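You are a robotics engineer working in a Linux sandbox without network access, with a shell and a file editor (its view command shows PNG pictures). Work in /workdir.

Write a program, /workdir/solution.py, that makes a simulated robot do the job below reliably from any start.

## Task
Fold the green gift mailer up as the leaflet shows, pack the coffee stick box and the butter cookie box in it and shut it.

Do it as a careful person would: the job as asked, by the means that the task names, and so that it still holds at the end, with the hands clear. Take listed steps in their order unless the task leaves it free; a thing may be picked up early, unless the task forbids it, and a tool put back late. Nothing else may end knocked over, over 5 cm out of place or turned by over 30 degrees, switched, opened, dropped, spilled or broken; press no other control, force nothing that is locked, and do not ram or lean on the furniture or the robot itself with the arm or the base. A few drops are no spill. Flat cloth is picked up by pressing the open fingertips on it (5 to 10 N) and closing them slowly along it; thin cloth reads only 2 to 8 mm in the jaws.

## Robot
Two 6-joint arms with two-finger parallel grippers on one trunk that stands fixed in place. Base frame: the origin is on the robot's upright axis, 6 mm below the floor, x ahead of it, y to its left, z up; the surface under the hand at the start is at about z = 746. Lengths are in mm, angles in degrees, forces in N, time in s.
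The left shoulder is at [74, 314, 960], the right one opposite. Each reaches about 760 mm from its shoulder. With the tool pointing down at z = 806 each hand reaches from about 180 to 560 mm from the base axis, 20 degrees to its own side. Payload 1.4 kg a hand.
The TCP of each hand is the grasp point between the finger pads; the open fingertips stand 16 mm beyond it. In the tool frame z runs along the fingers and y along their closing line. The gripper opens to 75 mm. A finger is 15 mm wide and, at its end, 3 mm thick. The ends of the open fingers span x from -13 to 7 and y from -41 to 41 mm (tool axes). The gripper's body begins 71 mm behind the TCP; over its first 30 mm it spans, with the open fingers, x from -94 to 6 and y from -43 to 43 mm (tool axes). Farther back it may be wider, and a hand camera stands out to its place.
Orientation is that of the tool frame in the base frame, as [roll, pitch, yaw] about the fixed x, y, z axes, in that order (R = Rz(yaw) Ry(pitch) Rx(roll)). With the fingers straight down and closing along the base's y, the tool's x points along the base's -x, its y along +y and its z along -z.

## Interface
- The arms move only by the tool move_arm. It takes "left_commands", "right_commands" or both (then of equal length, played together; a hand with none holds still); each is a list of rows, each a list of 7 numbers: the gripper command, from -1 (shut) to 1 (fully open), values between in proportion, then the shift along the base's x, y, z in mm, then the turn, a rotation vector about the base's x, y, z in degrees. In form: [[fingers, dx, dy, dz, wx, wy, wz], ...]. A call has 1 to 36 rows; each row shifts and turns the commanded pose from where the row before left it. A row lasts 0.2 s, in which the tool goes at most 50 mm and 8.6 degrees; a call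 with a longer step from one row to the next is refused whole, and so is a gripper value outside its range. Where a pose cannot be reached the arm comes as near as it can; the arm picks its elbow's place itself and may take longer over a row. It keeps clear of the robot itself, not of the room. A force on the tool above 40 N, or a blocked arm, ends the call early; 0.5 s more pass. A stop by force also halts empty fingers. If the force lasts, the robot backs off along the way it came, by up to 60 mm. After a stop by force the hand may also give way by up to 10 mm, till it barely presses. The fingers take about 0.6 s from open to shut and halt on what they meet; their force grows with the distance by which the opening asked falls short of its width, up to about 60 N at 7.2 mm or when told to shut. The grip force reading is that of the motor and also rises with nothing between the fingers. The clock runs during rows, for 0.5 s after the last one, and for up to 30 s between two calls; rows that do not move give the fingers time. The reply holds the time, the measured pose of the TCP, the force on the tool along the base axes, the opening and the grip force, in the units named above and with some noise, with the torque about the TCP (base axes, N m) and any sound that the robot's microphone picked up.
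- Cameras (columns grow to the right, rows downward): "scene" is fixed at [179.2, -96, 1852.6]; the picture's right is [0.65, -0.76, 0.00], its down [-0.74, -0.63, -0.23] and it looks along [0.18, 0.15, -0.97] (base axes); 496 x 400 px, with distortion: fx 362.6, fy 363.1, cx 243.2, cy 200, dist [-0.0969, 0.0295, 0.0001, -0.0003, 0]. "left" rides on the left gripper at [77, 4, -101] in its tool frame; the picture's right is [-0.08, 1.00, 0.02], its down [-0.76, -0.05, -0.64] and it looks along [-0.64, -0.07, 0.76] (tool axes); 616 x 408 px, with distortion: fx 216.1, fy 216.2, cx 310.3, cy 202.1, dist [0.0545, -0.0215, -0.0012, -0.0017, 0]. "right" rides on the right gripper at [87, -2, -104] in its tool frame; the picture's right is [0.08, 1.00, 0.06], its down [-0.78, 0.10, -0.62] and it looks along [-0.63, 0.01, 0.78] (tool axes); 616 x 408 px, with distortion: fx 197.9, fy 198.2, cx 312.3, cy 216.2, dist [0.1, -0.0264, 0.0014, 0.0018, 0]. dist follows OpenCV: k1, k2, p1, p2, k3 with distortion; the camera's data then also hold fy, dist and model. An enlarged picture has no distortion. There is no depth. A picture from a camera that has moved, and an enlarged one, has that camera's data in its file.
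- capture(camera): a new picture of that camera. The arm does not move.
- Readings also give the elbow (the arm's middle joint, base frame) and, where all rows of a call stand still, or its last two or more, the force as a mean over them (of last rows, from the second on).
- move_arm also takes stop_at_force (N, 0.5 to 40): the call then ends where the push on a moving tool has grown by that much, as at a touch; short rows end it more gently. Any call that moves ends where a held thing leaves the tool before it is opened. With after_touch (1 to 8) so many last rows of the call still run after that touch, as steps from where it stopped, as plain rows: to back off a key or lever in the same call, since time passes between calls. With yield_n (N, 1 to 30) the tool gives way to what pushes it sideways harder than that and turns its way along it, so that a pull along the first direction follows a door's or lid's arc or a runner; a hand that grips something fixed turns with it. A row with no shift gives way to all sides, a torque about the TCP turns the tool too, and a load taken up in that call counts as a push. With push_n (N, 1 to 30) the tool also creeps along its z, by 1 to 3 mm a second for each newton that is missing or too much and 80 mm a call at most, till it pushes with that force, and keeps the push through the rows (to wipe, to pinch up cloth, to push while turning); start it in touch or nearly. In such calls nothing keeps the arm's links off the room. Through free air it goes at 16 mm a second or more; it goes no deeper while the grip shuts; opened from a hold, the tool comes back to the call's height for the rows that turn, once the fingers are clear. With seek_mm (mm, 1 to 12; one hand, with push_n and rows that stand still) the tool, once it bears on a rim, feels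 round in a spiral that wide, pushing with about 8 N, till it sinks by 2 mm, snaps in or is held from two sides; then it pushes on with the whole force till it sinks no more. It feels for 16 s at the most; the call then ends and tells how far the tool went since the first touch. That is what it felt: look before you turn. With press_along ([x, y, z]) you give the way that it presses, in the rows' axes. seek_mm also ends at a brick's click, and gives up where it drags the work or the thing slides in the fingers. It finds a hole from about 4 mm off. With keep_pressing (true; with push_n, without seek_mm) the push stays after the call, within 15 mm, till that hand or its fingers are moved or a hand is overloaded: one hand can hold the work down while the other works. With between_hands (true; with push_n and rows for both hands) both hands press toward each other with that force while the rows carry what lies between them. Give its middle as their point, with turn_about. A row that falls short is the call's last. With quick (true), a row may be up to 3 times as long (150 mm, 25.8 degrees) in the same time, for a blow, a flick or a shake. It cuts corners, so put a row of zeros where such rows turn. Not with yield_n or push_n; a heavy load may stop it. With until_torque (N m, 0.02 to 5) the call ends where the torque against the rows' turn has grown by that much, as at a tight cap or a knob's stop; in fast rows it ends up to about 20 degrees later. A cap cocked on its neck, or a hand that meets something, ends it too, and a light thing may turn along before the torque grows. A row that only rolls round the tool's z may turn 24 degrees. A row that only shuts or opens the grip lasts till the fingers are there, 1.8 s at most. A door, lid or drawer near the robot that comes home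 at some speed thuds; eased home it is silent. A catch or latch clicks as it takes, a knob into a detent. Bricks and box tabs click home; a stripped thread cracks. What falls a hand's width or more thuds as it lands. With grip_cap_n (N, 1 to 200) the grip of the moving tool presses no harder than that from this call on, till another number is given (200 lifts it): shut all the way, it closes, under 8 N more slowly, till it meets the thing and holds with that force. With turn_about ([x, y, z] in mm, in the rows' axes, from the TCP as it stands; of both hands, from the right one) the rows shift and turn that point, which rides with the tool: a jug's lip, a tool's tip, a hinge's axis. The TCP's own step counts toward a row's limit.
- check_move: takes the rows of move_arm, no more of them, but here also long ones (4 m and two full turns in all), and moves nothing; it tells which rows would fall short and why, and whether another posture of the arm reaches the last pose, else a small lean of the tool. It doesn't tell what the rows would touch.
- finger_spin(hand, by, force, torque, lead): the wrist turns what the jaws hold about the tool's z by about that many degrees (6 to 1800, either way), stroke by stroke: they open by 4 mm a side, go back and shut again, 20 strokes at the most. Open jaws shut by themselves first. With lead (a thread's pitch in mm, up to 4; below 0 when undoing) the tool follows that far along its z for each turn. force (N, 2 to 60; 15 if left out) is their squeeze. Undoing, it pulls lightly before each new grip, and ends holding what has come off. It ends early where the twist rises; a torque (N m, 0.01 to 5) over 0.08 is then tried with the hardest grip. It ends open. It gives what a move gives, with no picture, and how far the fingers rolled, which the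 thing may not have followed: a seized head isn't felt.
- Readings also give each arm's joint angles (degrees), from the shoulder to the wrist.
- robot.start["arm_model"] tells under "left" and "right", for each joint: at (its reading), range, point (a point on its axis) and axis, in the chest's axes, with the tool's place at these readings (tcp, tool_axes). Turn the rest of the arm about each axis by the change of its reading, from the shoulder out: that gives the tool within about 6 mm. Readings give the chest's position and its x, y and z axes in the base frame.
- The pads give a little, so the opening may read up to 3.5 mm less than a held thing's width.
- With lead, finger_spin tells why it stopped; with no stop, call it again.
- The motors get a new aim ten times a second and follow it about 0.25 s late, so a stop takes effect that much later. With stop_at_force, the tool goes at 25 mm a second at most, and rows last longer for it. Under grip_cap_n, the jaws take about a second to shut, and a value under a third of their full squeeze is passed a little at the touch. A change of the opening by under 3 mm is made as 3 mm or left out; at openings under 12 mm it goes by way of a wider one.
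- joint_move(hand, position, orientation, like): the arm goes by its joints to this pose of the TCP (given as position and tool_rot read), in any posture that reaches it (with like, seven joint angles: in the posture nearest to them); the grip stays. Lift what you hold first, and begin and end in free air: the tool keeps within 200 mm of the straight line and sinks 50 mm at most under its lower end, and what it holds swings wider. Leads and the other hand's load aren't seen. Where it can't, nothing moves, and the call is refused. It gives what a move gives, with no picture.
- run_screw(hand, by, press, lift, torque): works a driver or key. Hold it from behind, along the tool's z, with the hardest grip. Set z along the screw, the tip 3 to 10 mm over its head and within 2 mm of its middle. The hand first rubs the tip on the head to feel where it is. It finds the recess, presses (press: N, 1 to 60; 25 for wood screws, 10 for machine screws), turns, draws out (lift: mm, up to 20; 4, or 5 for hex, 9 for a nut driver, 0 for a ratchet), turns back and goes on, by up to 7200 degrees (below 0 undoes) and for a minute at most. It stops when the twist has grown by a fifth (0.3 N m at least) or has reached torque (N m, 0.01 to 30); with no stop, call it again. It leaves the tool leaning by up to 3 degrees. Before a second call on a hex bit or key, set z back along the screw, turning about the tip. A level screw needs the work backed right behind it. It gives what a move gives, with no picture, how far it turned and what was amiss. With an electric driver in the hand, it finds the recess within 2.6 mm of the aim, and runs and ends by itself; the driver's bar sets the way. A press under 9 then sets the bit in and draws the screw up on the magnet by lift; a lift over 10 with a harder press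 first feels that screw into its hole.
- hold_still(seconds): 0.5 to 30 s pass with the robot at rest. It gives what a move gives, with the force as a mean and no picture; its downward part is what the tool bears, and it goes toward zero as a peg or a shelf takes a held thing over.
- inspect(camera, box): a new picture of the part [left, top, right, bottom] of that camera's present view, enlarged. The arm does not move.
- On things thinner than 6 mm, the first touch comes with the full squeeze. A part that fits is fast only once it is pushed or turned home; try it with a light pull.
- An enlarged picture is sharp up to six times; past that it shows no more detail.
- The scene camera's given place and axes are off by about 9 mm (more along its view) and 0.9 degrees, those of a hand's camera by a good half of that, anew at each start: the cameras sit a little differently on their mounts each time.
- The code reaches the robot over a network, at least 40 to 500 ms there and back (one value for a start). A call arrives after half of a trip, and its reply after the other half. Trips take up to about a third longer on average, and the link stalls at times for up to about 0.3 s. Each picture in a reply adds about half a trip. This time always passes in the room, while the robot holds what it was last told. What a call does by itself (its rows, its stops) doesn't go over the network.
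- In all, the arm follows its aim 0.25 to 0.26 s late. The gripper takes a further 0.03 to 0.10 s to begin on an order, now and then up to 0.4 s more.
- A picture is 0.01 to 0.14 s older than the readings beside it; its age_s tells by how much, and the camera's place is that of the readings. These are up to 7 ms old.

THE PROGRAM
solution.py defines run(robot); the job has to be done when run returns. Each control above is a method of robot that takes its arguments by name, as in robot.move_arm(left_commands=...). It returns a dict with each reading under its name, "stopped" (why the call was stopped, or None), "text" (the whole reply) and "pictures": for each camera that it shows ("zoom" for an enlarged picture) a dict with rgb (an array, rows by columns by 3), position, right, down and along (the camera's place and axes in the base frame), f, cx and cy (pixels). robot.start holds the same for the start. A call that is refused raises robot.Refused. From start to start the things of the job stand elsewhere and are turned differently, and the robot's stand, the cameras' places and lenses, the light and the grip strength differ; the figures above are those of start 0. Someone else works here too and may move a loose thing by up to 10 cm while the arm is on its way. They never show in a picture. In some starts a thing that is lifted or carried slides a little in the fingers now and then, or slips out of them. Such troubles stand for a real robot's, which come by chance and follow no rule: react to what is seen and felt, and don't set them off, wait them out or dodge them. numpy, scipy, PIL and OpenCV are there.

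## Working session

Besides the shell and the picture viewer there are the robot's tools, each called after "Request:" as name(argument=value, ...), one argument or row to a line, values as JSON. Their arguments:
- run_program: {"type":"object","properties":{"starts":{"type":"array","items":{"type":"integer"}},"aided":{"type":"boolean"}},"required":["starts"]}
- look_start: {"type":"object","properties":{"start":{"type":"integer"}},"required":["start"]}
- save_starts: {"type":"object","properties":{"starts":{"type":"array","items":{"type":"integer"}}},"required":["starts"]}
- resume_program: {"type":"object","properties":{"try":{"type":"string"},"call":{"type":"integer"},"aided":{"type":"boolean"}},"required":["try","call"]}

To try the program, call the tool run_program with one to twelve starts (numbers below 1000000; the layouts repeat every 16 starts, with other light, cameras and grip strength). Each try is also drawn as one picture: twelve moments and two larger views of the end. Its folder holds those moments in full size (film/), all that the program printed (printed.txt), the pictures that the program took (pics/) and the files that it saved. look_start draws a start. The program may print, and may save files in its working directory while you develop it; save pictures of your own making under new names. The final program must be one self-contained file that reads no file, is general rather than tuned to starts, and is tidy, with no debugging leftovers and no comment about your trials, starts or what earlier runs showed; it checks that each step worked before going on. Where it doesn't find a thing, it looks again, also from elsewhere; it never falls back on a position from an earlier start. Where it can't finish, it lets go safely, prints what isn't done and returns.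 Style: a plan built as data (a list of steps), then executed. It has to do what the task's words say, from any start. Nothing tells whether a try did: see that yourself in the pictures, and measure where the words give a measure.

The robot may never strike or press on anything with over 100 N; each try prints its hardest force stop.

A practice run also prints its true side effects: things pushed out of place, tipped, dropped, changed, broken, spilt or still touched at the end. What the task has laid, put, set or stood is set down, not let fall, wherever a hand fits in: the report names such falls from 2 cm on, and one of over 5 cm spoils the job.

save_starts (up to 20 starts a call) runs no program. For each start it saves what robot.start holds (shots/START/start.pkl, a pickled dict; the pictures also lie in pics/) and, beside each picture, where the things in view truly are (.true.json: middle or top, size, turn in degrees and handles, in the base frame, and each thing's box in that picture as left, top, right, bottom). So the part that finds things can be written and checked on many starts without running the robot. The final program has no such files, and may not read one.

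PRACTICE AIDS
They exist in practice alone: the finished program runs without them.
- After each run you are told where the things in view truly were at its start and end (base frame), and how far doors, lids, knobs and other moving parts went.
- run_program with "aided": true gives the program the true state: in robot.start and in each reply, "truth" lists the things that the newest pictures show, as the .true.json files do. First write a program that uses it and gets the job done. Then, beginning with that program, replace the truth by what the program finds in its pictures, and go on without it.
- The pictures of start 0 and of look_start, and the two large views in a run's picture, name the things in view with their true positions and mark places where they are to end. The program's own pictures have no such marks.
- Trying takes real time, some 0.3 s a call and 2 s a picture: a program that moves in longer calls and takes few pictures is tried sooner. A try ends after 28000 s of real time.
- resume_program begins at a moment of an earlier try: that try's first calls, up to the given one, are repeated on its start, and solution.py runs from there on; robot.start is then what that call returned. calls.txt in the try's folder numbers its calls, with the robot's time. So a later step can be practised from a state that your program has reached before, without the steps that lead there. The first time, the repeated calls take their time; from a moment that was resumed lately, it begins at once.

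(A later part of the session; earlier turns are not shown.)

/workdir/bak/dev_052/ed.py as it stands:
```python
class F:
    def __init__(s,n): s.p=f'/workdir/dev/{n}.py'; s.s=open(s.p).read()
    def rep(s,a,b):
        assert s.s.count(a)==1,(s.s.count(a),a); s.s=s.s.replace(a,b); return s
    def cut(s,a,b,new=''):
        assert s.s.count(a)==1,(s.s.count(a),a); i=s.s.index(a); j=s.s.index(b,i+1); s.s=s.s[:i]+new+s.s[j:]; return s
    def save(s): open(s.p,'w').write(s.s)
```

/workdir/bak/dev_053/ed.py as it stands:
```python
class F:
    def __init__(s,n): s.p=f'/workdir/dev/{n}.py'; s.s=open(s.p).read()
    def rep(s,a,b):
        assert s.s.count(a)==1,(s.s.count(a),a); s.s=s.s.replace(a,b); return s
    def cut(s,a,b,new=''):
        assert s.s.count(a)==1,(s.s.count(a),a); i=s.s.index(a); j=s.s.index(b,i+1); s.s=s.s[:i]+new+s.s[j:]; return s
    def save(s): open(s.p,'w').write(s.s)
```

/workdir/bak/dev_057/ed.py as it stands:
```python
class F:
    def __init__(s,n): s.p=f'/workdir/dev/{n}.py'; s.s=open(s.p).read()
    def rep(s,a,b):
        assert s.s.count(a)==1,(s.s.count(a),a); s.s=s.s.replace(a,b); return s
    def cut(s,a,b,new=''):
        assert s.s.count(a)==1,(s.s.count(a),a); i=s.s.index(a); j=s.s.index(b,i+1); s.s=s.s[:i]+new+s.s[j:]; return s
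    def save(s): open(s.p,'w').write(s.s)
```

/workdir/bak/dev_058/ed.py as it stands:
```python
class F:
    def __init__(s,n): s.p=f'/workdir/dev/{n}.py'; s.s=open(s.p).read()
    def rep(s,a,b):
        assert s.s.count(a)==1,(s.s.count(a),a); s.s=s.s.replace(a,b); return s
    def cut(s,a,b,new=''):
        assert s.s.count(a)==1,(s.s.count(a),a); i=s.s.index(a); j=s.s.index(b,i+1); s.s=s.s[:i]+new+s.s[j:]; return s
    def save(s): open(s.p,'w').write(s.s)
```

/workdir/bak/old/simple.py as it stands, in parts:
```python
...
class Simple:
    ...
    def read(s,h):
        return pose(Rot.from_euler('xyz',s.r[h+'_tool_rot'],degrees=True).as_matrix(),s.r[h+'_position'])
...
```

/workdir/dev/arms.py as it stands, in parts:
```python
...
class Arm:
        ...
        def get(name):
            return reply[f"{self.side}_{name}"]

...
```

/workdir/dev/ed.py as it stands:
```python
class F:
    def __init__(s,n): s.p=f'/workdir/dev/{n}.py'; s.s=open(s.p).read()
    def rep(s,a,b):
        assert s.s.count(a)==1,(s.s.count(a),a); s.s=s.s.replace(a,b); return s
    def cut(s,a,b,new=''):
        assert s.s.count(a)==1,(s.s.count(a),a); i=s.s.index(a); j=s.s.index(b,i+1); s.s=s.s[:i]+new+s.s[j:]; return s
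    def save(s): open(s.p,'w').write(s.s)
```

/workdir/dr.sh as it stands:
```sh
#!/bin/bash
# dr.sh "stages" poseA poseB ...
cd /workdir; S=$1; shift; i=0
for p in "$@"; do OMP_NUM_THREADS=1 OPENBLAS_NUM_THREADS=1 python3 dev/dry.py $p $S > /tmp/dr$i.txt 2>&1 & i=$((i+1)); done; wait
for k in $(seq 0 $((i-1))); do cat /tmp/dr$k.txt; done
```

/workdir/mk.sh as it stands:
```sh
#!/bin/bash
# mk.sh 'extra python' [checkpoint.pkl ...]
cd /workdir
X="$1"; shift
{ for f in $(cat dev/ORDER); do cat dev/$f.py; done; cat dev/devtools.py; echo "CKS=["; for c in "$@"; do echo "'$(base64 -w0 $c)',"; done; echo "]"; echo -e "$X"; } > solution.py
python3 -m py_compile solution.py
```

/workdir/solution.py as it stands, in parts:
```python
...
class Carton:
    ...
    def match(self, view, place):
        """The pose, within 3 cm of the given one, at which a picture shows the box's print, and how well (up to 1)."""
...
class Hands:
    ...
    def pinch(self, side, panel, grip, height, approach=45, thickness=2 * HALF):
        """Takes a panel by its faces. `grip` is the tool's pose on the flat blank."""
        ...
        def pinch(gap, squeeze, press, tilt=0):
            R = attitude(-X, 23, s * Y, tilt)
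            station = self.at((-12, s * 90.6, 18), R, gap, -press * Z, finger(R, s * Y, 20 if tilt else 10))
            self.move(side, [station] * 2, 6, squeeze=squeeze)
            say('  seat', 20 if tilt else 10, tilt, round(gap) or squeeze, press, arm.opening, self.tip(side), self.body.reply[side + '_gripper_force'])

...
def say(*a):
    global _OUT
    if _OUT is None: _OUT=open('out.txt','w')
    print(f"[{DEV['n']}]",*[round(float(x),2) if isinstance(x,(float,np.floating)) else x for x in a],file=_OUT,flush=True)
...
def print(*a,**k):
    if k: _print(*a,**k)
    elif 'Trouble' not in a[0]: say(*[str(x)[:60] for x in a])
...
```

```bash
cd /workdir && cat > /tmp/e5.py <<'EOF'
import sys; sys.path.insert(0,'/workdir/dev')
from ed import F
f=F('fold')
f.cut("        by_force = [","            pinch(*row)",'''        for row in ((0, 60, 2), (0, 60, 2), (0, 15, 8), (0, 15, 16), (0, 11, 18), (0, 11, 0), (12.5, 60, 0)) * 3:
''')
f.save()
EOF
python3 /tmp/e5.py
cat > final.py <<'EOF'
# builds the final program from dev/ (strips say(...) lines and lines marked # dev)
import re,sys,ast
src=''.join(open(f'/workdir/dev/{m}.py').read() for m in open('/workdir/dev/ORDER').read().split())
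out=''.join(l for l in src.splitlines(True) if not re.match(r'\s*say\(',l) and not l.rstrip().endswith('# dev'))
tree=ast.parse(out)
import builtins
defined=set(dir(builtins))|{n.name for n in ast.walk(tree) if isinstance(n,(ast.FunctionDef,ast.ClassDef))}|{n.id for n in ast.walk(tree) if isinstance(n,ast.Name) and isinstance(n.ctx,ast.Store)}|{n.arg for n in ast.walk(tree) if isinstance(n,ast.arg)}|{(a.asname or a.name) for n in ast.walk(tree) if isinstance(n,(ast.Import,ast.ImportFrom)) for a in n.names}|{n.name for n in ast.walk(tree) if isinstance(n,ast.ExceptHandler)}
used={n.id for n in ast.walk(tree) if isinstance(n,ast.Name) and isinstance(n.ctx,ast.Load)}
attrs={n.attr for n in ast.walk(tree) if isinstance(n,ast.Attribute) and isinstance(n.ctx,ast.Load)}
stored={n.attr for n in ast.walk(tree) if isinstance(n,ast.Attribute) and isinstance(n.ctx,ast.Store)}
print('undefined',used-defined); print('unused',(defined-set(dir(builtins))-used-attrs-{'run','_',None})|(stored-attrs))
for f in ast.walk(tree):
    if isinstance(f,ast.FunctionDef):
        st={n.id for n in ast.walk(f) if isinstance(n,ast.Name) and isinstance(n.ctx,ast.Store)}|{n.arg for n in ast.walk(f) if isinstance(n,ast.arg)}
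        ld={n.id for n in ast.walk(f) if isinstance(n,ast.Name) and isinstance(n.ctx,ast.Load)}
        if st-ld-{'_','self'}: print('unused local',f.name,st-ld-{'_','self'})
print(len(out.splitlines()),'lines; longest',max(map(len,out.splitlines())))
open(sys.argv[1] if len(sys.argv)>1 else '/workdir/solution.py','w').write(out)
EOF
python3 final.py /tmp/final.py
grep -B8 -A14 "coffee stick box is not where" runs/058_start89/out.txt | cut -c1-170 | head -30
```

```text
undefined set()
unused {'reply', 'force'}
2053 lines; longest 144
[803] STEP 23 straighten the tray try 1 time 1229.8 real 1726
[803]   off [11.8 -5.8  4.8]
[811] LOOK 0.71 moved [-1.2  1.4 -0.1] err [ 0.8 -0.1  0.  -0. ]
[811]   off [ 1.2 -1.4  0.1]
[812] STEP 24 pack the coffee box try 1 time 1242.0 real 1740
[812]   off [ 1.2 -1.4  0.1]
[812]   off [ 1.2 -1.4  0.1]
[818] BOX coffee -0.02 [  2.3 340.1   2. ] err [11.7 79.2 -6.   5.5] 0
[818] TROUBLE the coffee stick box is not where it was
[821] PEEK trouble moved [-0.8  0.1  0.   0. ] tilt 0 
[824] STEP 24 pack the coffee box try 2 time 1257.9 real 1753
[824]   off [ 1.2 -1.4  0.1]
[824]   off [ 1.2 -1.4  0.1]
[834] box coffee stick box [387. 261. 752.] 0.0 1.13
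[842] BOX coffee 0.71 [ -7.4 258.8   8. ] err [ 1.2 -2.1  0.  -0.3] 0
[845]   load 44.8
[846]   load 44.8
[856] LOOK 0.78 moved [ 0.5 -0.1 -0. ] err [ 1.3 -0.2  0.  -0.1]
[856]   off [ 0.7 -1.3  0.1]
[856]   off [ 0.7 -1.3  0.1]
[856]   load 44.8
[860]   load 44.8
[866] BOX coffee 0.86 [ 7.  0. 11.] err [ 1.1  0.4  0.  -0.6] 0
```

```bash
cd /workdir && python3 - <<'EOF'
import sys; sys.path.insert(0,'/workdir/dev')
from ed import F
f=F('arms')
f.rep('self.opening, self.force = get("opening"), np.array(get("contact_force"))','self.opening = get("opening")')
f.rep("        self.reply = reply\n","        self.reply = reply  # dev\n")
f.save()
EOF
grep -n "\.force" dev/*.py | head -3; python3 final.py /tmp/final.py; ./mk.sh 'MAX_TROUBLE=8' && rm -rf bak/dev_065 && cp -r dev bak/dev_065; ./dr.sh "side" 392,0,0 | cut -c1-200
```

```text
undefined set()
unused set()
2052 lines; longest 144
(392, 0, 0)
Traceback (most recent call last):
  File "/workdir/dev/dry.py", line 124, in <module>
    if a[0].isdigit(): whole(eval(a),[b for b in sys.argv[1:] if not b[0].isdigit()])
                       ~~~~~^^^^^^^^^^^^^^^^^^^^^^^^^^^^^^^^^^^^^^^^^^^^^^^^^^^^^^^^^
  File "/workdir/dev/dry.py", line 116, in whole
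    for s in SIDES: go('side',j.fold_side,s,skip=[f'{s} outer','left back ear','right back ear'],after={'back':90,'front':90,**{f'{s} {n}':a for n,a in DOUBLE_WALL.items()}})
                    ~~^^^^^^^^^^^^^^^^^^^^^^^^^^^^^^^^^^^^^^^^^^^^^^^^^^^^^^^^^^^^^^^^^^^^^^^^^^^^^^^^^^^^^^^^^^^^^^^^^^^^^^^^^^^^^^^^^^^^^^^^^^^^^^^^^^^^^^^^^^^^^^^^^^^^^^^^
  File "/workdir/dev/dry.py", line 105, in go
    if not only or name in only: dry(name,*a,all='all' in only,**k)
                                 ~~~^^^^^^^^^^^^^^^^^^^^^^^^^^^^^^^
  File "/workdir/dev/dry.py", line 98, in dry
    try: f(*a)
         ~^^^^
  File "<string>", line 1906, in fold_side
  File "/workdir/dev/dry.py", line 81, in seat
    try: _seat(self,side)
         ~~~~~^^^^^^^^^^^
  File "<string>", line 1540, in seat
  File "<string>", line 1532, in pinch
AttributeError: 'Body' object has no attribute 'reply'
```

Request:
run_program(
  starts=[98,100,101,102,104,105,106,107,108,109,110,112],
  aided=true,
)

```text
start 98: the program ran to its end; ended at 1283 s after 902 calls; force stops 0; side effects: none; picture: runs/065_start98/film.png
truly, at the start (base frame, mm): green gift mailer middle [324.0, 22.0, 738.0], turned -109.0 degrees; coffee stick box middle [399.0, 351.0, 746.0], turned 67.0 degrees; green gift mailer inside top [327.0, 21.0, 740.0], turned -109.0 degrees; butter cookie box middle [390.0, -252.0, 746.0], turned 15.0 degrees; green gift mailer right outer wall middle [285.0, -91.0, 738.0], turned to -0.0 degrees (shut 90.0, open 0.0); green gift mailer right back ear middle [368.0, -108.0, 738.0], turned to 0.0 degrees (shut 90.0, open 0.0); green gift mailer right wall top middle [274.0, -124.0, 738.0], turned to 0.0 degrees (shut 90.0, open 0.0); green gift mailer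 right inner wall middle [262.0, -157.0, 738.0], turned to 0.0 degrees (shut 90.0, open 0.0); green gift mailer back wall middle [405.0, -5.0, 738.0], turned to -0.0 degrees (shut 90.0, open 0.0); green gift mailer right front ear middle [209.0, -53.0, 738.0], turned to -0.0 degrees (shut 90.0, open 0.0); green gift mailer right lid wing middle [452.0, -127.0, 738.0], turned to 0.0 degrees (shut 90.0, open 0.0); green gift mailer front wall middle [243.0, 50.0, 738.0], turned to 0.0 degrees (shut 90.0, open 0.0); green gift mailer lid middle [484.0, -33.0, 738.0], turned to -0.0 degrees (shut 90.0, open 0.0); green gift mailer left front ear middle [279.0, 152.0, 738.0], turned to -0.0 degrees (shut 90.0, open 0.0); green gift mailer left outer wall middle [363.0, 136.0, 738.0], turned to -0.0 degrees (shut 90.0, open 0.0); green gift mailer left wall top middle [374.0, 169.0, 738.0], turned to 0.0 degrees (shut 90.0, open 0.0)
truly, at the end (base frame, mm): green gift mailer middle [385.0, 6.0, 738.0], turned -89.0 degrees; yellow station plug middle [414.0, -490.0, 742.0], turned 83.0 degrees; purple station plug middle [409.0, -524.0, 742.0], turned 83.0 degrees; red station plug middle [418.0, -455.0, 742.0], turned 83.0 degrees; green station plug middle [545.0, 418.0, 743.0], turned 92.0 degrees; blue station plug middle [549.0, 543.0, 742.0], turned -128.0 degrees; green gift mailer left wall top middle [383.0, 91.0, 802.0], turned to 82.7 degrees (shut 90.0, open 0.0); green gift mailer left outer wall middle [383.0, 94.0, 770.0], turned to 89.6 degrees (shut 90.0, open 0.0); green gift mailer left inner wall middle [383.0, 87.0, 771.0], turned to 96.6 degrees (shut 90.0, open 0.0); green gift mailer left lid wing middle [385.0, 81.0, 776.0], turned to 95.1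 degrees (shut 90.0, open 0.0); green gift mailer right wall top middle [387.0, -80.0, 802.0], turned to 82.6 degrees (shut 90.0, open 0.0)
truly, parts that move: green gift mailer right outer wall turns from 90 (shut) to 0 (open) degrees: -0 at the start, -0 to 90.4 on the way, 89.6 at the end; green gift mailer right back ear turns from 90 (shut) to 0 (open) degrees: 0 at the start, 0 to 156.7 on the way, 89.5 at the end; green gift mailer right wall top turns from 90 (shut) to 0 (open) degrees: 0 at the start, -0.1 to 99.2 on the way, 82.6 at the end; green gift mailer right inner wall turns from 90 (shut) to 0 (open) degrees: 0 at the start, 0 to 112 on the way, 96.7 at the end; green gift mailer back wall turns from 90 (shut) to 0 (open) degrees: -0 at the start, -0 to 91.2 on the way, 91.1 at the end; green gift mailer right front ear turns from 90 (shut) to 0 (open) degrees: -0 at the start, -71.2 to 157.2 on the way, 89.5 at the end; green gift mailer right lid wing turns from 90 (shut) to 0 (open) degrees: 0 at the start, 0 to 167.8 on the way, 95.2 at the end; green gift mailer front wall turns from 90 (shut) to 0 (open) degrees: 0 at the start, 0 to 159 on the way, 89.3 at the end

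start 100: the program ran to its end; ended at 1459 s after 905 calls; force stops 0; side effects: none; picture: runs/065_start100/film.png
truly, at the start (base frame, mm): green gift mailer middle [328.0, 38.0, 740.0], turned -90.0 degrees; coffee stick box middle [492.0, 309.0, 748.0], turned 90.0 degrees; green gift mailer inside top [332.0, 38.0, 742.0], turned -90.0 degrees; butter cookie box middle [367.0, -337.0, 748.0], turned 21.0 degrees; green gift mailer right inner wall middle [329.0, -151.0, 740.0], turned to 0.0 degrees (shut 90.0, open 0.0); green gift mailer right wall top middle [329.0, -117.0, 740.0], turned to 0.0 degrees (shut 90.0, open 0.0); green gift mailer right outer wall middle [329.0, -82.0, 740.0], turned to -0.0 degrees (shut 90.0, open 0.0); green gift mailer right back ear middle [413.0, -70.0, 740.0], turned to 0.0 degrees (shut 90.0, open 0.0); green gift mailer right front ear middle [244.0, -71.0, 740.0], turned to -0.0 degrees (shut 90.0, open 0.0); green gift mailer right lid wing middle [498.0, -62.0, 740.0], turned to 0.0 degrees (shut 90.0, open 0.0); green gift mailer back wall middle [414.0, 38.0, 740.0], turned to -0.0 degrees (shut 90.0, open 0.0); green gift mailer front wall middle [243.0, 38.0, 740.0], turned to 0.0 degrees (shut 90.0, open 0.0); green gift mailer lid middle [498.0, 38.0, 740.0], turned to -0.0 degrees (shut 90.0, open 0.0); green gift mailer left inner wall middle [328.0, 227.0, 740.0], turned to 0.0 degrees (shut 90.0, open 0.0); red station plug middle [390.0, -476.0, 744.0], turned 80.0 degrees; green gift mailer tuck flap middle [578.0, 39.0, 740.0], turned to -0.0 degrees (shut 90.0, open 0.0)
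truly, at the end (base frame, mm): green gift mailer middle [386.0, -4.0, 740.0], turned -90.0 degrees; yellow station plug middle [384.0, -510.0, 744.0], turned 80.0 degrees; purple station plug middle [378.0, -545.0, 744.0], turned 80.0 degrees; red station plug middle [390.0, -476.0, 744.0], turned 80.0 degrees; green station plug middle [553.0, 442.0, 745.0], turned -99.0 degrees; blue station plug middle [586.0, 533.0, 744.0], turned -156.0 degrees; green gift mailer left wall top middle [385.0, 81.0, 804.0], turned to 82.5 degrees (shut 90.0, open 0.0); green gift mailer right wall top middle [387.0, -90.0, 804.0], turned to 81.2 degrees (shut 90.0, open 0.0); green gift mailer left outer wall middle [385.0, 84.0, 772.0], turned to 89.6 degrees (shut 90.0, open 0.0)
truly, parts that move: green gift mailer right inner wall turns from 90 (shut) to 0 (open) degrees: 0 at the start, 0 to 105.4 on the way, 98 at the end; green gift mailer right wall top turns from 90 (shut) to 0 (open) degrees: 0 at the start, -0.1 to 99.6 on the way, 81.2 at the end; green gift mailer right outer wall turns from 90 (shut) to 0 (open) degrees: -0 at the start, -0 to 90.4 on the way, 89.6 at the end; green gift mailer right back ear turns from 90 (shut) to 0 (open) degrees: 0 at the start, 0 to 156.8 on the way, 89.5 at the end; green gift mailer right front ear turns from 90 (shut) to 0 (open) degrees: -0 at the start, -70.5 to 156.8 on the way, 89.7 at the end; green gift mailer right lid wing turns from 90 (shut) to 0 (open) degrees: 0 at the start, 0 to 168.5 on the way, 96.5 at the end; green gift mailer back wall turns from 90 (shut) to 0 (open) degrees: -0 at the start, -0 to 91.2 on the way, 91 at the end; green gift mailer front wall turns from 90 (shut) to 0 (open) degrees: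 0 at the start, 0 to 158.7 on the way, 89.3 at the end

start 101: the program ran to its end; ended at 1269 s after 886 calls; force stops 0; side effects: none; picture: runs/065_start101/film.png
truly, at the start (base frame, mm): green gift mailer middle [351.0, 111.0, 746.0], turned -69.0 degrees; coffee stick box middle [424.0, 396.0, 754.0], turned 29.0 degrees; green gift mailer inside top [355.0, 113.0, 748.0], turned -69.0 degrees; butter cookie box middle [546.0, -198.0, 754.0], turned 129.0 degrees; green gift mailer left outer wall middle [307.0, 223.0, 746.0], turned to -0.0 degrees (shut 90.0, open 0.0); green gift mailer left wall top middle [295.0, 256.0, 746.0], turned to 0.0 degrees (shut 90.0, open 0.0); green gift mailer left inner wall middle [282.0, 288.0, 746.0], turned to 0.0 degrees (shut 90.0, open 0.0); green gift mailer left back ear middle [390.0, 243.0, 746.0], turned to 0.0 degrees (shut 90.0, open 0.0); green gift mailer left front ear middle [233.0, 182.0, 746.0], turned to -0.0 degrees (shut 90.0, open 0.0); green gift mailer back wall middle [431.0, 142.0, 746.0], turned to -0.0 degrees (shut 90.0, open 0.0); green gift mailer left lid wing middle [473.0, 266.0, 746.0], turned to 0.0 degrees (shut 90.0, open 0.0); green gift mailer front wall middle [272.0, 80.0, 746.0], turned to 0.0 degrees (shut 90.0, open 0.0); green gift mailer lid middle [509.0, 173.0, 746.0], turned to -0.0 degrees (shut 90.0, open 0.0); green gift mailer right back ear middle [469.0, 40.0, 746.0], turned to 0.0 degrees (shut 90.0, open 0.0); green gift mailer right outer wall middle [394.0, -1.0, 746.0], turned to -0.0 degrees (shut 90.0, open 0.0); green gift mailer right front ear middle [312.0, -21.0, 746.0], turned to -0.0 degrees (shut 90.0, open 0.0)
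truly, at the end (base frame, mm): green gift mailer middle [389.0, 2.0, 746.0], turned -90.0 degrees; green station plug middle [421.0, 545.0, 751.0], turned -82.0 degrees; blue station plug middle [409.0, 594.0, 750.0], turned -107.0 degrees; green gift mailer right wall top middle [389.0, -84.0, 810.0], turned to 83.6 degrees (shut 90.0, open 0.0); green gift mailer right outer wall middle [389.0, -87.0, 778.0], turned to 89.6 degrees (shut 90.0, open 0.0); green gift mailer right inner wall middle [389.0, -80.0, 779.0], turned to 95.7 degrees (shut 90.0, open 0.0); yellow station plug middle [630.0, -380.0, 750.0], turned 103.0 degrees; blue station lead middle [598.0, 663.0, 747.0]; red station plug middle [622.0, -346.0, 750.0], turned 103.0 degrees; green station lead middle [630.0, 555.0, 747.0]; green gift mailer right lid wing middle [391.0, -73.0, 784.0], turned to 95.6 degrees (shut 90.0, open 0.0)
truly, parts that move: green gift mailer left outer wall turns from 90 (shut) to 0 (open) degrees: -0 at the start, -0 to 90.4 on the way, 89.6 at the end; green gift mailer left wall top turns from 90 (shut) to 0 (open) degrees: 0 at the start, -0.1 to 99.4 on the way, 81.9 at the end; green gift mailer left inner wall turns from 90 (shut) to 0 (open) degrees: 0 at the start, 0 to 110.9 on the way, 97.4 at the end; green gift mailer left back ear turns from 90 (shut) to 0 (open) degrees: 0 at the start, 0 to 153.9 on the way, 89.5 at the end; green gift mailer left front ear turns from 90 (shut) to 0 (open) degrees: -0 at the start, -71.9 to 157 on the way, 89.5 at the end; green gift mailer back wall turns from 90 (shut) to 0 (open) degrees: -0 at the start, -0 to 91.2 on the way, 91 at the end; green gift mailer left lid wing turns from 90 (shut) to 0 (open) degrees: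 0 at the start, 0 to 167.1 on the way, 95.1 at the end; green gift mailer front wall turns from 90 (shut) to 0 (open) degrees: 0 at the start, 0 to 159.2 on the way, 89.3 at the end

start 102: the program ran to its end; ended at 1218 s after 933 calls; force stops 0; side effects: none; picture: runs/065_start102/film.png
truly, at the start (base frame, mm): green gift mailer middle [420.0, 94.0, 749.0], turned -83.0 degrees; coffee stick box middle [431.0, 354.0, 757.0], turned 154.0 degrees; green gift mailer inside top [424.0, 94.0, 750.0], turned -83.0 degrees; butter cookie box middle [317.0, -341.0, 757.0], turned 35.0 degrees; green gift mailer right front ear middle [350.0, -24.0, 749.0], turned to -0.0 degrees (shut 90.0, open 0.0); green gift mailer front wall middle [336.0, 83.0, 749.0], turned to 0.0 degrees (shut 90.0, open 0.0); green gift mailer right outer wall middle [435.0, -25.0, 749.0], turned to -0.0 degrees (shut 90.0, open 0.0); green gift mailer right wall top middle [439.0, -60.0, 749.0], turned to 0.0 degrees (shut 90.0, open 0.0); green gift mailer right inner wall middle [443.0, -94.0, 749.0], turned to 0.0 degrees (shut 90.0, open 0.0); green gift mailer left front ear middle [324.0, 192.0, 749.0], turned to -0.0 degrees (shut 90.0, open 0.0); green gift mailer right back ear middle [517.0, -4.0, 749.0], turned to 0.0 degrees (shut 90.0, open 0.0); green gift mailer back wall middle [505.0, 104.0, 749.0], turned to -0.0 degrees (shut 90.0, open 0.0); green gift mailer left outer wall middle [406.0, 213.0, 749.0], turned to -0.0 degrees (shut 90.0, open 0.0); green gift mailer left inner wall middle [397.0, 282.0, 749.0], turned to 0.0 degrees (shut 90.0, open 0.0); green gift mailer left wall top middle [401.0, 248.0, 749.0], turned to 0.0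 degrees (shut 90.0, open 0.0); green gift mailer left back ear middle [491.0, 212.0, 749.0], turned to 0.0 degrees (shut 90.0, open 0.0)
truly, at the end (base frame, mm): green gift mailer middle [389.0, 3.0, 749.0], turned -90.0 degrees; yellow station plug middle [359.0, -499.0, 753.0], turned 77.0 degrees; red station plug middle [367.0, -465.0, 753.0], turned 77.0 degrees; purple station plug middle [351.0, -533.0, 753.0], turned 77.0 degrees; green station plug middle [577.0, 445.0, 753.0], turned -106.0 degrees; blue station plug middle [586.0, 479.0, 753.0], turned -103.0 degrees; green gift mailer right wall top middle [390.0, -82.0, 812.0], turned to 80.8 degrees (shut 90.0, open 0.0); green gift mailer left wall top middle [388.0, 88.0, 812.0], turned to 81.4 degrees (shut 90.0, open 0.0); green gift mailer right outer wall middle [390.0, -86.0, 780.0], turned to 89.6 degrees (shut 90.0, open 0.0); green gift mailer left outer wall middle [388.0, 91.0, 780.0], turned to 89.6 degrees (shut 90.0, open 0.0); green gift mailer right inner wall middle [389.0, -79.0, 782.0], turned to 98.5 degrees (shut 90.0, open 0.0)
truly, parts that move: green gift mailer right front ear turns from 90 (shut) to 0 (open) degrees: -0 at the start, -72.2 to 157.9 on the way, 89.6 at the end; green gift mailer front wall turns from 90 (shut) to 0 (open) degrees: 0 at the start, 0 to 159.3 on the way, 89.3 at the end; green gift mailer right outer wall turns from 90 (shut) to 0 (open) degrees: -0 at the start, -0 to 90.4 on the way, 89.6 at the end; green gift mailer right wall top turns from 90 (shut) to 0 (open) degrees: 0 at the start, -0.1 to 99.1 on the way, 80.8 at the end; green gift mailer right inner wall turns from 90 (shut) to 0 (open) degrees: 0 at the start, 0 to 111.3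 on the way, 98.5 at the end; green gift mailer left front ear turns from 90 (shut) to 0 (open) degrees: -0 at the start, -72.2 to 157.9 on the way, 89.5 at the end; green gift mailer right back ear turns from 90 (shut) to 0 (open) degrees: 0 at the start, 0 to 157.5 on the way, 89.5 at the end; green gift mailer back wall turns from 90 (shut) to 0 (open) degrees: -0 at the start, -0 to 91.2 on the way, 91 at the end

start 104: the program ran to its end; ended at 1315 s after 970 calls; force stops 0; side effects: none; picture: runs/065_start104/film.png
truly, at the start (base frame, mm): green gift mailer middle [474.0, 123.0, 734.0], turned -90.0 degrees; coffee stick box middle [491.0, 416.0, 742.0], turned -50.0 degrees; green gift mailer inside top [478.0, 123.0, 735.0], turned -90.0 degrees; butter cookie box middle [354.0, -275.0, 742.0], turned 48.0 degrees; green gift mailer right front ear middle [391.0, 14.0, 734.0], turned to -0.0 degrees (shut 90.0, open 0.0); green gift mailer front wall middle [389.0, 123.0, 734.0], turned to 0.0 degrees (shut 90.0, open 0.0); green gift mailer right wall top middle [475.0, -32.0, 734.0], turned to 0.0 degrees (shut 90.0, open 0.0); green gift mailer right inner wall middle [475.0, -66.0, 734.0], turned to 0.0 degrees (shut 90.0, open 0.0); green gift mailer right outer wall middle [475.0, 3.0, 734.0], turned to -0.0 degrees (shut 90.0, open 0.0); green gift mailer right back ear middle [559.0, 15.0, 734.0], turned to 0.0 degrees (shut 90.0, open 0.0); green gift mailer left front ear middle [390.0, 231.0, 734.0], turned to -0.0 degrees (shut 90.0, open 0.0); green gift mailer left inner wall middle [474.0, 312.0, 734.0], turned to 0.0 degrees (shut 90.0, open 0.0); green gift mailer back wall middle [560.0, 124.0,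 734.0], turned to -0.0 degrees (shut 90.0, open 0.0); green gift mailer left wall top middle [474.0, 278.0, 734.0], turned to 0.0 degrees (shut 90.0, open 0.0); green gift mailer left outer wall middle [474.0, 243.0, 734.0], turned to -0.0 degrees (shut 90.0, open 0.0); green station plug middle [581.0, 491.0, 738.0], turned 95.0 degrees
truly, at the end (base frame, mm): green gift mailer middle [392.0, 2.0, 734.0], turned -91.0 degrees; purple station plug middle [525.0, -482.0, 738.0], turned 88.0 degrees; yellow station plug middle [527.0, -447.0, 738.0], turned 88.0 degrees; red station plug middle [528.0, -412.0, 738.0], turned 88.0 degrees; green station plug middle [581.0, 491.0, 738.0], turned 95.0 degrees; blue station plug middle [581.0, 624.0, 738.0], turned -124.0 degrees; green gift mailer right wall top middle [391.0, -84.0, 798.0], turned to 80.5 degrees (shut 90.0, open 0.0); green gift mailer right outer wall middle [391.0, -87.0, 766.0], turned to 89.6 degrees (shut 90.0, open 0.0); green gift mailer right inner wall middle [391.0, -80.0, 767.0], turned to 98.8 degrees (shut 90.0, open 0.0); green gift mailer right lid wing middle [392.0, -73.0, 772.0], turned to 95.1 degrees (shut 90.0, open 0.0)
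truly, parts that move: green gift mailer right front ear turns from 90 (shut) to 0 (open) degrees: -0 at the start, -71.5 to 157.4 on the way, 89.6 at the end; green gift mailer front wall turns from 90 (shut) to 0 (open) degrees: 0 at the start, 0 to 159.1 on the way, 89.3 at the end; green gift mailer right wall top turns from 90 (shut) to 0 (open) degrees: 0 at the start, -0.1 to 99 on the way, 80.5 at the end; green gift mailer right inner wall turns from 90 (shut) to 0 (open) degrees: 0 at the start, 0 to 112 on the way, 98.8 at the end; green gift mailer right outer wall turns from 90 (shut) to 0 (open) degrees: -0 at the start, -0.7 to 90.4 on the way, 89.6 at the end; green gift mailer right back ear turns from 90 (shut) to 0 (open) degrees: 0 at the start, 0 to 155.6 on the way, 89.5 at the end; green gift mailer left front ear turns from 90 (shut) to 0 (open) degrees: -0 at the start, -71.5 to 158.1 on the way, 89.5 at the end; green gift mailer left inner wall turns from 90 (shut) to 0 (open) degrees: 0 at the start, 0 to 109.9 on the way, 98.1 at the end

start 105: the program ran to its end; ended at 1235 s after 899 calls; force stops 0; side effects: none; picture: runs/065_start105/film.png
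truly, at the start (base frame, mm): green gift mailer middle [396.0, -95.0, 751.0], turned -136.0 degrees; coffee stick box middle [444.0, 147.0, 759.0], turned -47.0 degrees; green gift mailer inside top [399.0, -98.0, 753.0], turned -136.0 degrees; butter cookie box middle [293.0, -418.0, 759.0], turned 104.0 degrees; green gift mailer right wall top middle [285.0, -202.0, 751.0], turned to 0.0 degrees (shut 90.0, open 0.0); green gift mailer right inner wall middle [260.0, -226.0, 751.0], turned to 0.0 degrees (shut 90.0, open 0.0); green gift mailer right outer wall middle [310.0, -178.0, 751.0], turned to -0.0 degrees (shut 90.0, open 0.0); green gift mailer right back ear middle [377.0, -231.0, 751.0], turned to 0.0 degrees (shut 90.0, open 0.0); green gift mailer right lid wing middle [442.0, -286.0, 751.0], turned to 0.0 degrees (shut 90.0, open 0.0); green gift mailer right front ear middle [260.0, -110.0, 751.0], turned to -0.0 degrees (shut 90.0, open 0.0); green gift mailer back wall middle [456.0, -156.0, 751.0], turned to -0.0 degrees (shut 90.0, open 0.0); green gift mailer lid middle [514.0, -217.0, 751.0], turned to -0.0 degrees (shut 90.0, open 0.0); green gift mailer front wall middle [337.0, -33.0, 751.0], turned to 0.0 degrees (shut 90.0, open 0.0); green gift mailer tuck flap middle [570.0, -274.0, 751.0], turned to -0.0 degrees (shut 90.0, open 0.0); green station plug middle [568.0, 294.0, 756.0], turned 78.0 degrees; green gift mailer left back ear middle [533.0, -80.0, 751.0], turned to 0.0 degrees (shut 90.0, open 0.0)
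truly, at the end (base frame, mm): green gift mailer middle [389.0, 3.0, 751.0], turned -90.0 degrees; red station plug middle [379.0, -618.0, 755.0], turned 78.0 degrees; yellow station plug middle [371.0, -652.0, 755.0], turned 78.0 degrees; purple station plug middle [364.0, -687.0, 755.0], turned 78.0 degrees; green station plug middle [568.0, 294.0, 756.0], turned 78.0 degrees; blue station plug middle [583.0, 311.0, 755.0], turned -110.0 degrees; green gift mailer left wall top middle [389.0, 88.0, 815.0], turned to 80.9 degrees (shut 90.0, open 0.0); green gift mailer left outer wall middle [389.0, 92.0, 783.0], turned to 89.6 degrees (shut 90.0, open 0.0); green gift mailer left inner wall middle [389.0, 85.0, 784.0], turned to 98.4 degrees (shut 90.0, open 0.0); green gift mailer left lid wing middle [390.0, 78.0, 789.0], turned to 94.8 degrees (shut 90.0, open 0.0)
truly, parts that move: green gift mailer right wall top turns from 90 (shut) to 0 (open) degrees: 0 at the start, -0.1 to 99.3 on the way, 80.8 at the end; green gift mailer right inner wall turns from 90 (shut) to 0 (open) degrees: 0 at the start, 0 to 112.2 on the way, 98.5 at the end; green gift mailer right outer wall turns from 90 (shut) to 0 (open) degrees: -0 at the start, -0 to 90.4 on the way, 89.6 at the end; green gift mailer right back ear turns from 90 (shut) to 0 (open) degrees: 0 at the start, 0 to 156 on the way, 89.5 at the end; green gift mailer right lid wing turns from 90 (shut) to 0 (open) degrees: 0 at the start, 0 to 168.4 on the way, 95.3 at the end; green gift mailer right front ear turns from 90 (shut) to 0 (open) degrees: -0 at the start, -69.2 to 157.5 on the way, 89.6 at the end; green gift mailer back wall turns from 90 (shut) to 0 (open) degrees: -0 at the start, -0 to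 91.2 on the way, 91.1 at the end; green gift mailer lid turns from 90 (shut) to 0 (open) degrees: -0 at the start, -2.1 to 91.4 on the way, 91.4 at the end

start 106: the program ran to its end; ended at 1493 s after 926 calls; force stops 0; side effects: none; picture: runs/065_start106/film.png
truly, at the start (base frame, mm): green gift mailer middle [347.0, -35.0, 750.0], turned -77.0 degrees; coffee stick box middle [418.0, 221.0, 758.0], turned 95.0 degrees; green gift mailer inside top [351.0, -34.0, 751.0], turned -77.0 degrees; butter cookie box middle [390.0, -391.0, 758.0], turned 34.0 degrees; green gift mailer left front ear middle [241.0, 53.0, 750.0], turned to -0.0 degrees (shut 90.0, open 0.0); green gift mailer left outer wall middle [321.0, 82.0, 750.0], turned to -0.0 degrees (shut 90.0, open 0.0); green gift mailer left wall top middle [313.0, 116.0, 750.0], turned to 0.0 degrees (shut 90.0, open 0.0); green gift mailer left inner wall middle [306.0, 150.0, 750.0], turned to 0.0 degrees (shut 90.0, open 0.0); green gift mailer front wall middle [264.0, -54.0, 750.0], turned to 0.0 degrees (shut 90.0, open 0.0); green gift mailer right front ear middle [289.0, -159.0, 750.0], turned to -0.0 degrees (shut 90.0, open 0.0); green gift mailer right outer wall middle [374.0, -152.0, 750.0], turned to -0.0 degrees (shut 90.0, open 0.0); green gift mailer left back ear middle [405.0, 90.0, 750.0], turned to 0.0 degrees (shut 90.0, open 0.0); green gift mailer right wall top middle [382.0, -186.0, 750.0], turned to 0.0 degrees (shut 90.0, open 0.0); green gift mailer right inner wall middle [389.0, -219.0, 750.0], turned to 0.0 degrees (shut 90.0, open 0.0); green gift mailer back wall middle [431.0, -16.0, 750.0], turned to -0.0 degrees (shut 90.0, open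 0.0); green gift mailer right back ear middle [453.0, -122.0, 750.0], turned to 0.0 degrees (shut 90.0, open 0.0)
truly, at the end (base frame, mm): green gift mailer middle [391.0, -3.0, 750.0], turned -91.0 degrees; red station plug middle [476.0, -535.0, 753.0], turned 87.0 degrees; yellow station plug middle [475.0, -570.0, 753.0], turned 87.0 degrees; purple station plug middle [473.0, -605.0, 753.0], turned 87.0 degrees; green station plug middle [513.0, 372.0, 753.0], turned 94.0 degrees; blue station plug middle [573.0, 472.0, 753.0], turned -152.0 degrees; green gift mailer right wall top middle [390.0, -88.0, 813.0], turned to 80.9 degrees (shut 90.0, open 0.0); green gift mailer right outer wall middle [389.0, -91.0, 781.0], turned to 89.6 degrees (shut 90.0, open 0.0); green gift mailer right inner wall middle [390.0, -84.0, 783.0], turned to 98.3 degrees (shut 90.0, open 0.0); green gift mailer right lid wing middle [391.0, -77.0, 787.0], turned to 95.7 degrees (shut 90.0, open 0.0)
truly, parts that move: green gift mailer left front ear turns from 90 (shut) to 0 (open) degrees: -0 at the start, -69.7 to 157 on the way, 89.5 at the end; green gift mailer left outer wall turns from 90 (shut) to 0 (open) degrees: -0 at the start, -0 to 90.4 on the way, 89.6 at the end; green gift mailer left wall top turns from 90 (shut) to 0 (open) degrees: 0 at the start, -0.1 to 98.8 on the way, 81.6 at the end; green gift mailer left inner wall turns from 90 (shut) to 0 (open) degrees: 0 at the start, 0 to 110.4 on the way, 97.6 at the end; green gift mailer front wall turns from 90 (shut) to 0 (open) degrees: 0 at the start, 0 to 158.5 on the way, 89.3 at the end; green gift mailer right front ear turns from 90 (shut) to 0 (open) degrees: -0 at the start, -69.7 to 158.3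 on the way, 89.7 at the end; green gift mailer right outer wall turns from 90 (shut) to 0 (open) degrees: -0 at the start, -0 to 90.5 on the way, 89.6 at the end; green gift mailer left back ear turns from 90 (shut) to 0 (open) degrees: 0 at the start, 0 to 159 on the way, 89.5 at the end

start 107: the program ran to its end; ended at 1151 s after 906 calls; force stops 0; side effects: none; picture: runs/065_start107/film.png
truly, at the start (base frame, mm): green gift mailer middle [467.0, 121.0, 732.0], turned -53.0 degrees; coffee stick box middle [461.0, 444.0, 740.0], turned 5.0 degrees; green gift mailer inside top [470.0, 123.0, 734.0], turned -53.0 degrees; butter cookie box middle [624.0, -179.0, 740.0], turned 99.0 degrees; green gift mailer left wall top middle [374.0, 245.0, 732.0], turned to 0.0 degrees (shut 90.0, open 0.0); green gift mailer left inner wall middle [354.0, 272.0, 732.0], turned to 0.0 degrees (shut 90.0, open 0.0); green gift mailer left front ear middle [335.0, 157.0, 732.0], turned to -0.0 degrees (shut 90.0, open 0.0); green gift mailer left outer wall middle [395.0, 217.0, 732.0], turned to -0.0 degrees (shut 90.0, open 0.0); green gift mailer left back ear middle [469.0, 258.0, 732.0], turned to 0.0 degrees (shut 90.0, open 0.0); green gift mailer front wall middle [399.0, 70.0, 732.0], turned to 0.0 degrees (shut 90.0, open 0.0); green gift mailer back wall middle [536.0, 172.0, 732.0], turned to -0.0 degrees (shut 90.0, open 0.0); green gift mailer left lid wing middle [543.0, 302.0, 732.0], turned to 0.0 degrees (shut 90.0, open 0.0); green gift mailer lid middle [603.0, 222.0, 732.0], turned to -0.0 degrees (shut 90.0, open 0.0); green gift mailer right front ear middle [465.0, -17.0, 732.0], turned to -0.0 degrees (shut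 90.0, open 0.0); green gift mailer right outer wall middle [539.0, 24.0, 732.0], turned to -0.0 degrees (shut 90.0, open 0.0); yellow station plug middle [712.0, -377.0, 736.0], turned 100.0 degrees
truly, at the end (base frame, mm): green gift mailer middle [436.0, 12.0, 732.0], turned -85.0 degrees; blue station plug middle [534.0, 612.0, 736.0], turned -82.0 degrees; green station plug middle [585.0, 536.0, 736.0], turned 158.0 degrees
truly, parts that move: green gift mailer left wall top turns from 90 (shut) to 0 (open) degrees: 0 at the start, -0.1 to 99.2 on the way, 81.4 at the end; green gift mailer left inner wall turns from 90 (shut) to 0 (open) degrees: 0 at the start, 0 to 106.9 on the way, 97.8 at the end; green gift mailer left front ear turns from 90 (shut) to 0 (open) degrees: -0 at the start, -69.2 to 158.9 on the way, 89.5 at the end; green gift mailer left outer wall turns from 90 (shut) to 0 (open) degrees: -0 at the start, -0.6 to 90.4 on the way, 89.6 at the end; green gift mailer left back ear turns from 90 (shut) to 0 (open) degrees: 0 at the start, 0 to 154.5 on the way, 89.5 at the end; green gift mailer front wall turns from 90 (shut) to 0 (open) degrees: 0 at the start, 0 to 158.4 on the way, 89.3 at the end; green gift mailer back wall turns from 90 (shut) to 0 (open) degrees: -0 at the start, -0 to 91.2 on the way, 91.1 at the end; green gift mailer left lid wing turns from 90 (shut) to 0 (open) degrees: 0 at the start, -0.8 to 163.6 on the way, 92.1 at the end

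start 108: the program ran to its end; ended at 1442 s after 893 calls; force stops 0; side effects: none; picture: runs/065_start108/film.png
truly, at the start (base frame, mm): green gift mailer middle [348.0, 222.0, 751.0], turned -63.0 degrees; coffee stick box middle [382.0, 553.0, 759.0], turned 104.0 degrees; green gift mailer inside top [351.0, 224.0, 753.0], turned -63.0 degrees; butter cookie box middle [454.0, -106.0, 759.0], turned 8.0 degrees; green gift mailer left inner wall middle [262.0, 391.0, 751.0], turned to 0.0 degrees (shut 90.0, open 0.0); green gift mailer left wall top middle [278.0, 360.0, 751.0], turned to 0.0 degrees (shut 90.0, open 0.0); green gift mailer left back ear middle [374.0, 357.0, 751.0], turned to 0.0 degrees (shut 90.0, open 0.0); green gift mailer left outer wall middle [293.0, 329.0, 751.0], turned to -0.0 degrees (shut 90.0, open 0.0); green gift mailer left lid wing middle [454.0, 388.0, 751.0], turned to 0.0 degrees (shut 90.0, open 0.0); green gift mailer left front ear middle [223.0, 281.0, 751.0], turned to -0.0 degrees (shut 90.0, open 0.0); green gift mailer back wall middle [424.0, 261.0, 751.0], turned to -0.0 degrees (shut 90.0, open 0.0); green gift mailer lid middle [499.0, 299.0, 751.0], turned to -0.0 degrees (shut 90.0, open 0.0); yellow station plug middle [590.0, -294.0, 755.0], turned 101.0 degrees; purple station plug middle [597.0, -329.0, 755.0], turned 101.0 degrees; red station plug middle [584.0, -260.0, 755.0], turned 101.0 degrees; green gift mailer front wall middle [272.0, 184.0, 751.0], turned to 0.0 degrees (shut 90.0, open 0.0)
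truly, at the end (base frame, mm): green gift mailer middle [393.0, 2.0, 751.0], turned -92.0 degrees; green station plug middle [421.0, 687.0, 755.0], turned 64.0 degrees; blue station plug middle [429.0, 742.0, 755.0], turned -132.0 degrees; purple station plug middle [597.0, -329.0, 755.0], turned 101.0 degrees; yellow station plug middle [590.0, -294.0, 755.0], turned 101.0 degrees; green gift mailer right wall top middle [390.0, -83.0, 815.0], turned to 81.6 degrees (shut 90.0, open 0.0); red station plug middle [584.0, -260.0, 755.0], turned 101.0 degrees; green gift mailer right outer wall middle [390.0, -87.0, 783.0], turned to 89.6 degrees (shut 90.0, open 0.0); green gift mailer right inner wall middle [390.0, -80.0, 784.0], turned to 97.7 degrees (shut 90.0, open 0.0); blue station lead middle [611.0, 685.0, 754.0]; green gift mailer right lid wing middle [392.0, -73.0, 789.0], turned to 96.0 degrees (shut 90.0, open 0.0); green gift mailer left wall top middle [396.0, 87.0, 815.0], turned to 82.1 degrees (shut 90.0, open 0.0)
truly, parts that move: green gift mailer left inner wall turns from 90 (shut) to 0 (open) degrees: 0 at the start, 0 to 109.5 on the way, 97.1 at the end; green gift mailer left wall top turns from 90 (shut) to 0 (open) degrees: 0 at the start, -0.1 to 99.2 on the way, 82.1 at the end; green gift mailer left back ear turns from 90 (shut) to 0 (open) degrees: 0 at the start, 0 to 156.9 on the way, 89.5 at the end; green gift mailer left outer wall turns from 90 (shut) to 0 (open) degrees: -0 at the start, -0 to 90.4 on the way, 89.6 at the end; green gift mailer left lid wing turns from 90 (shut) to 0 (open) degrees: 0 at the start, -1.1 to 167.1 on the way, 95.6 at the end; green gift mailer left front ear turns from 90 (shut) to 0 (open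) degrees: -0 at the start, -70.6 to 157.7 on the way, 89.5 at the end; green gift mailer back wall turns from 90 (shut) to 0 (open) degrees: -0 at the start, -0 to 91.2 on the way, 91.1 at the end; green gift mailer lid turns from 90 (shut) to 0 (open) degrees: -0 at the start, -0.6 to 91.3 on the way, 91.3 at the end

start 109: the program ran to its end; ended at 954 s after 726 calls; force stops 0; side effects: none; picture: runs/065_start109/film.png
truly, at the start (base frame, mm): green gift mailer middle [454.0, 33.0, 734.0], turned -111.0 degrees; coffee stick box middle [515.0, 337.0, 742.0], turned -44.0 degrees; green gift mailer inside top [457.0, 32.0, 735.0], turned -111.0 degrees; butter cookie box middle [521.0, -323.0, 742.0], turned -14.0 degrees; purple station plug middle [603.0, -545.0, 738.0], turned 89.0 degrees; yellow station plug middle [604.0, -510.0, 738.0], turned 89.0 degrees; red station plug middle [605.0, -475.0, 738.0], turned 89.0 degrees; green station plug middle [659.0, 492.0, 738.0], turned -98.0 degrees; blue station plug middle [670.0, 529.0, 738.0], turned -130.0 degrees; green gift mailer right inner wall middle [387.0, -144.0, 734.0], turned to 0.0 degrees (shut 90.0, open 0.0); green gift mailer left inner wall middle [521.0, 210.0, 734.0], turned to 0.0 degrees (shut 90.0, open 0.0); green gift mailer left front ear middle [414.0, 165.0, 734.0], turned to -0.0 degrees (shut 90.0, open 0.0)
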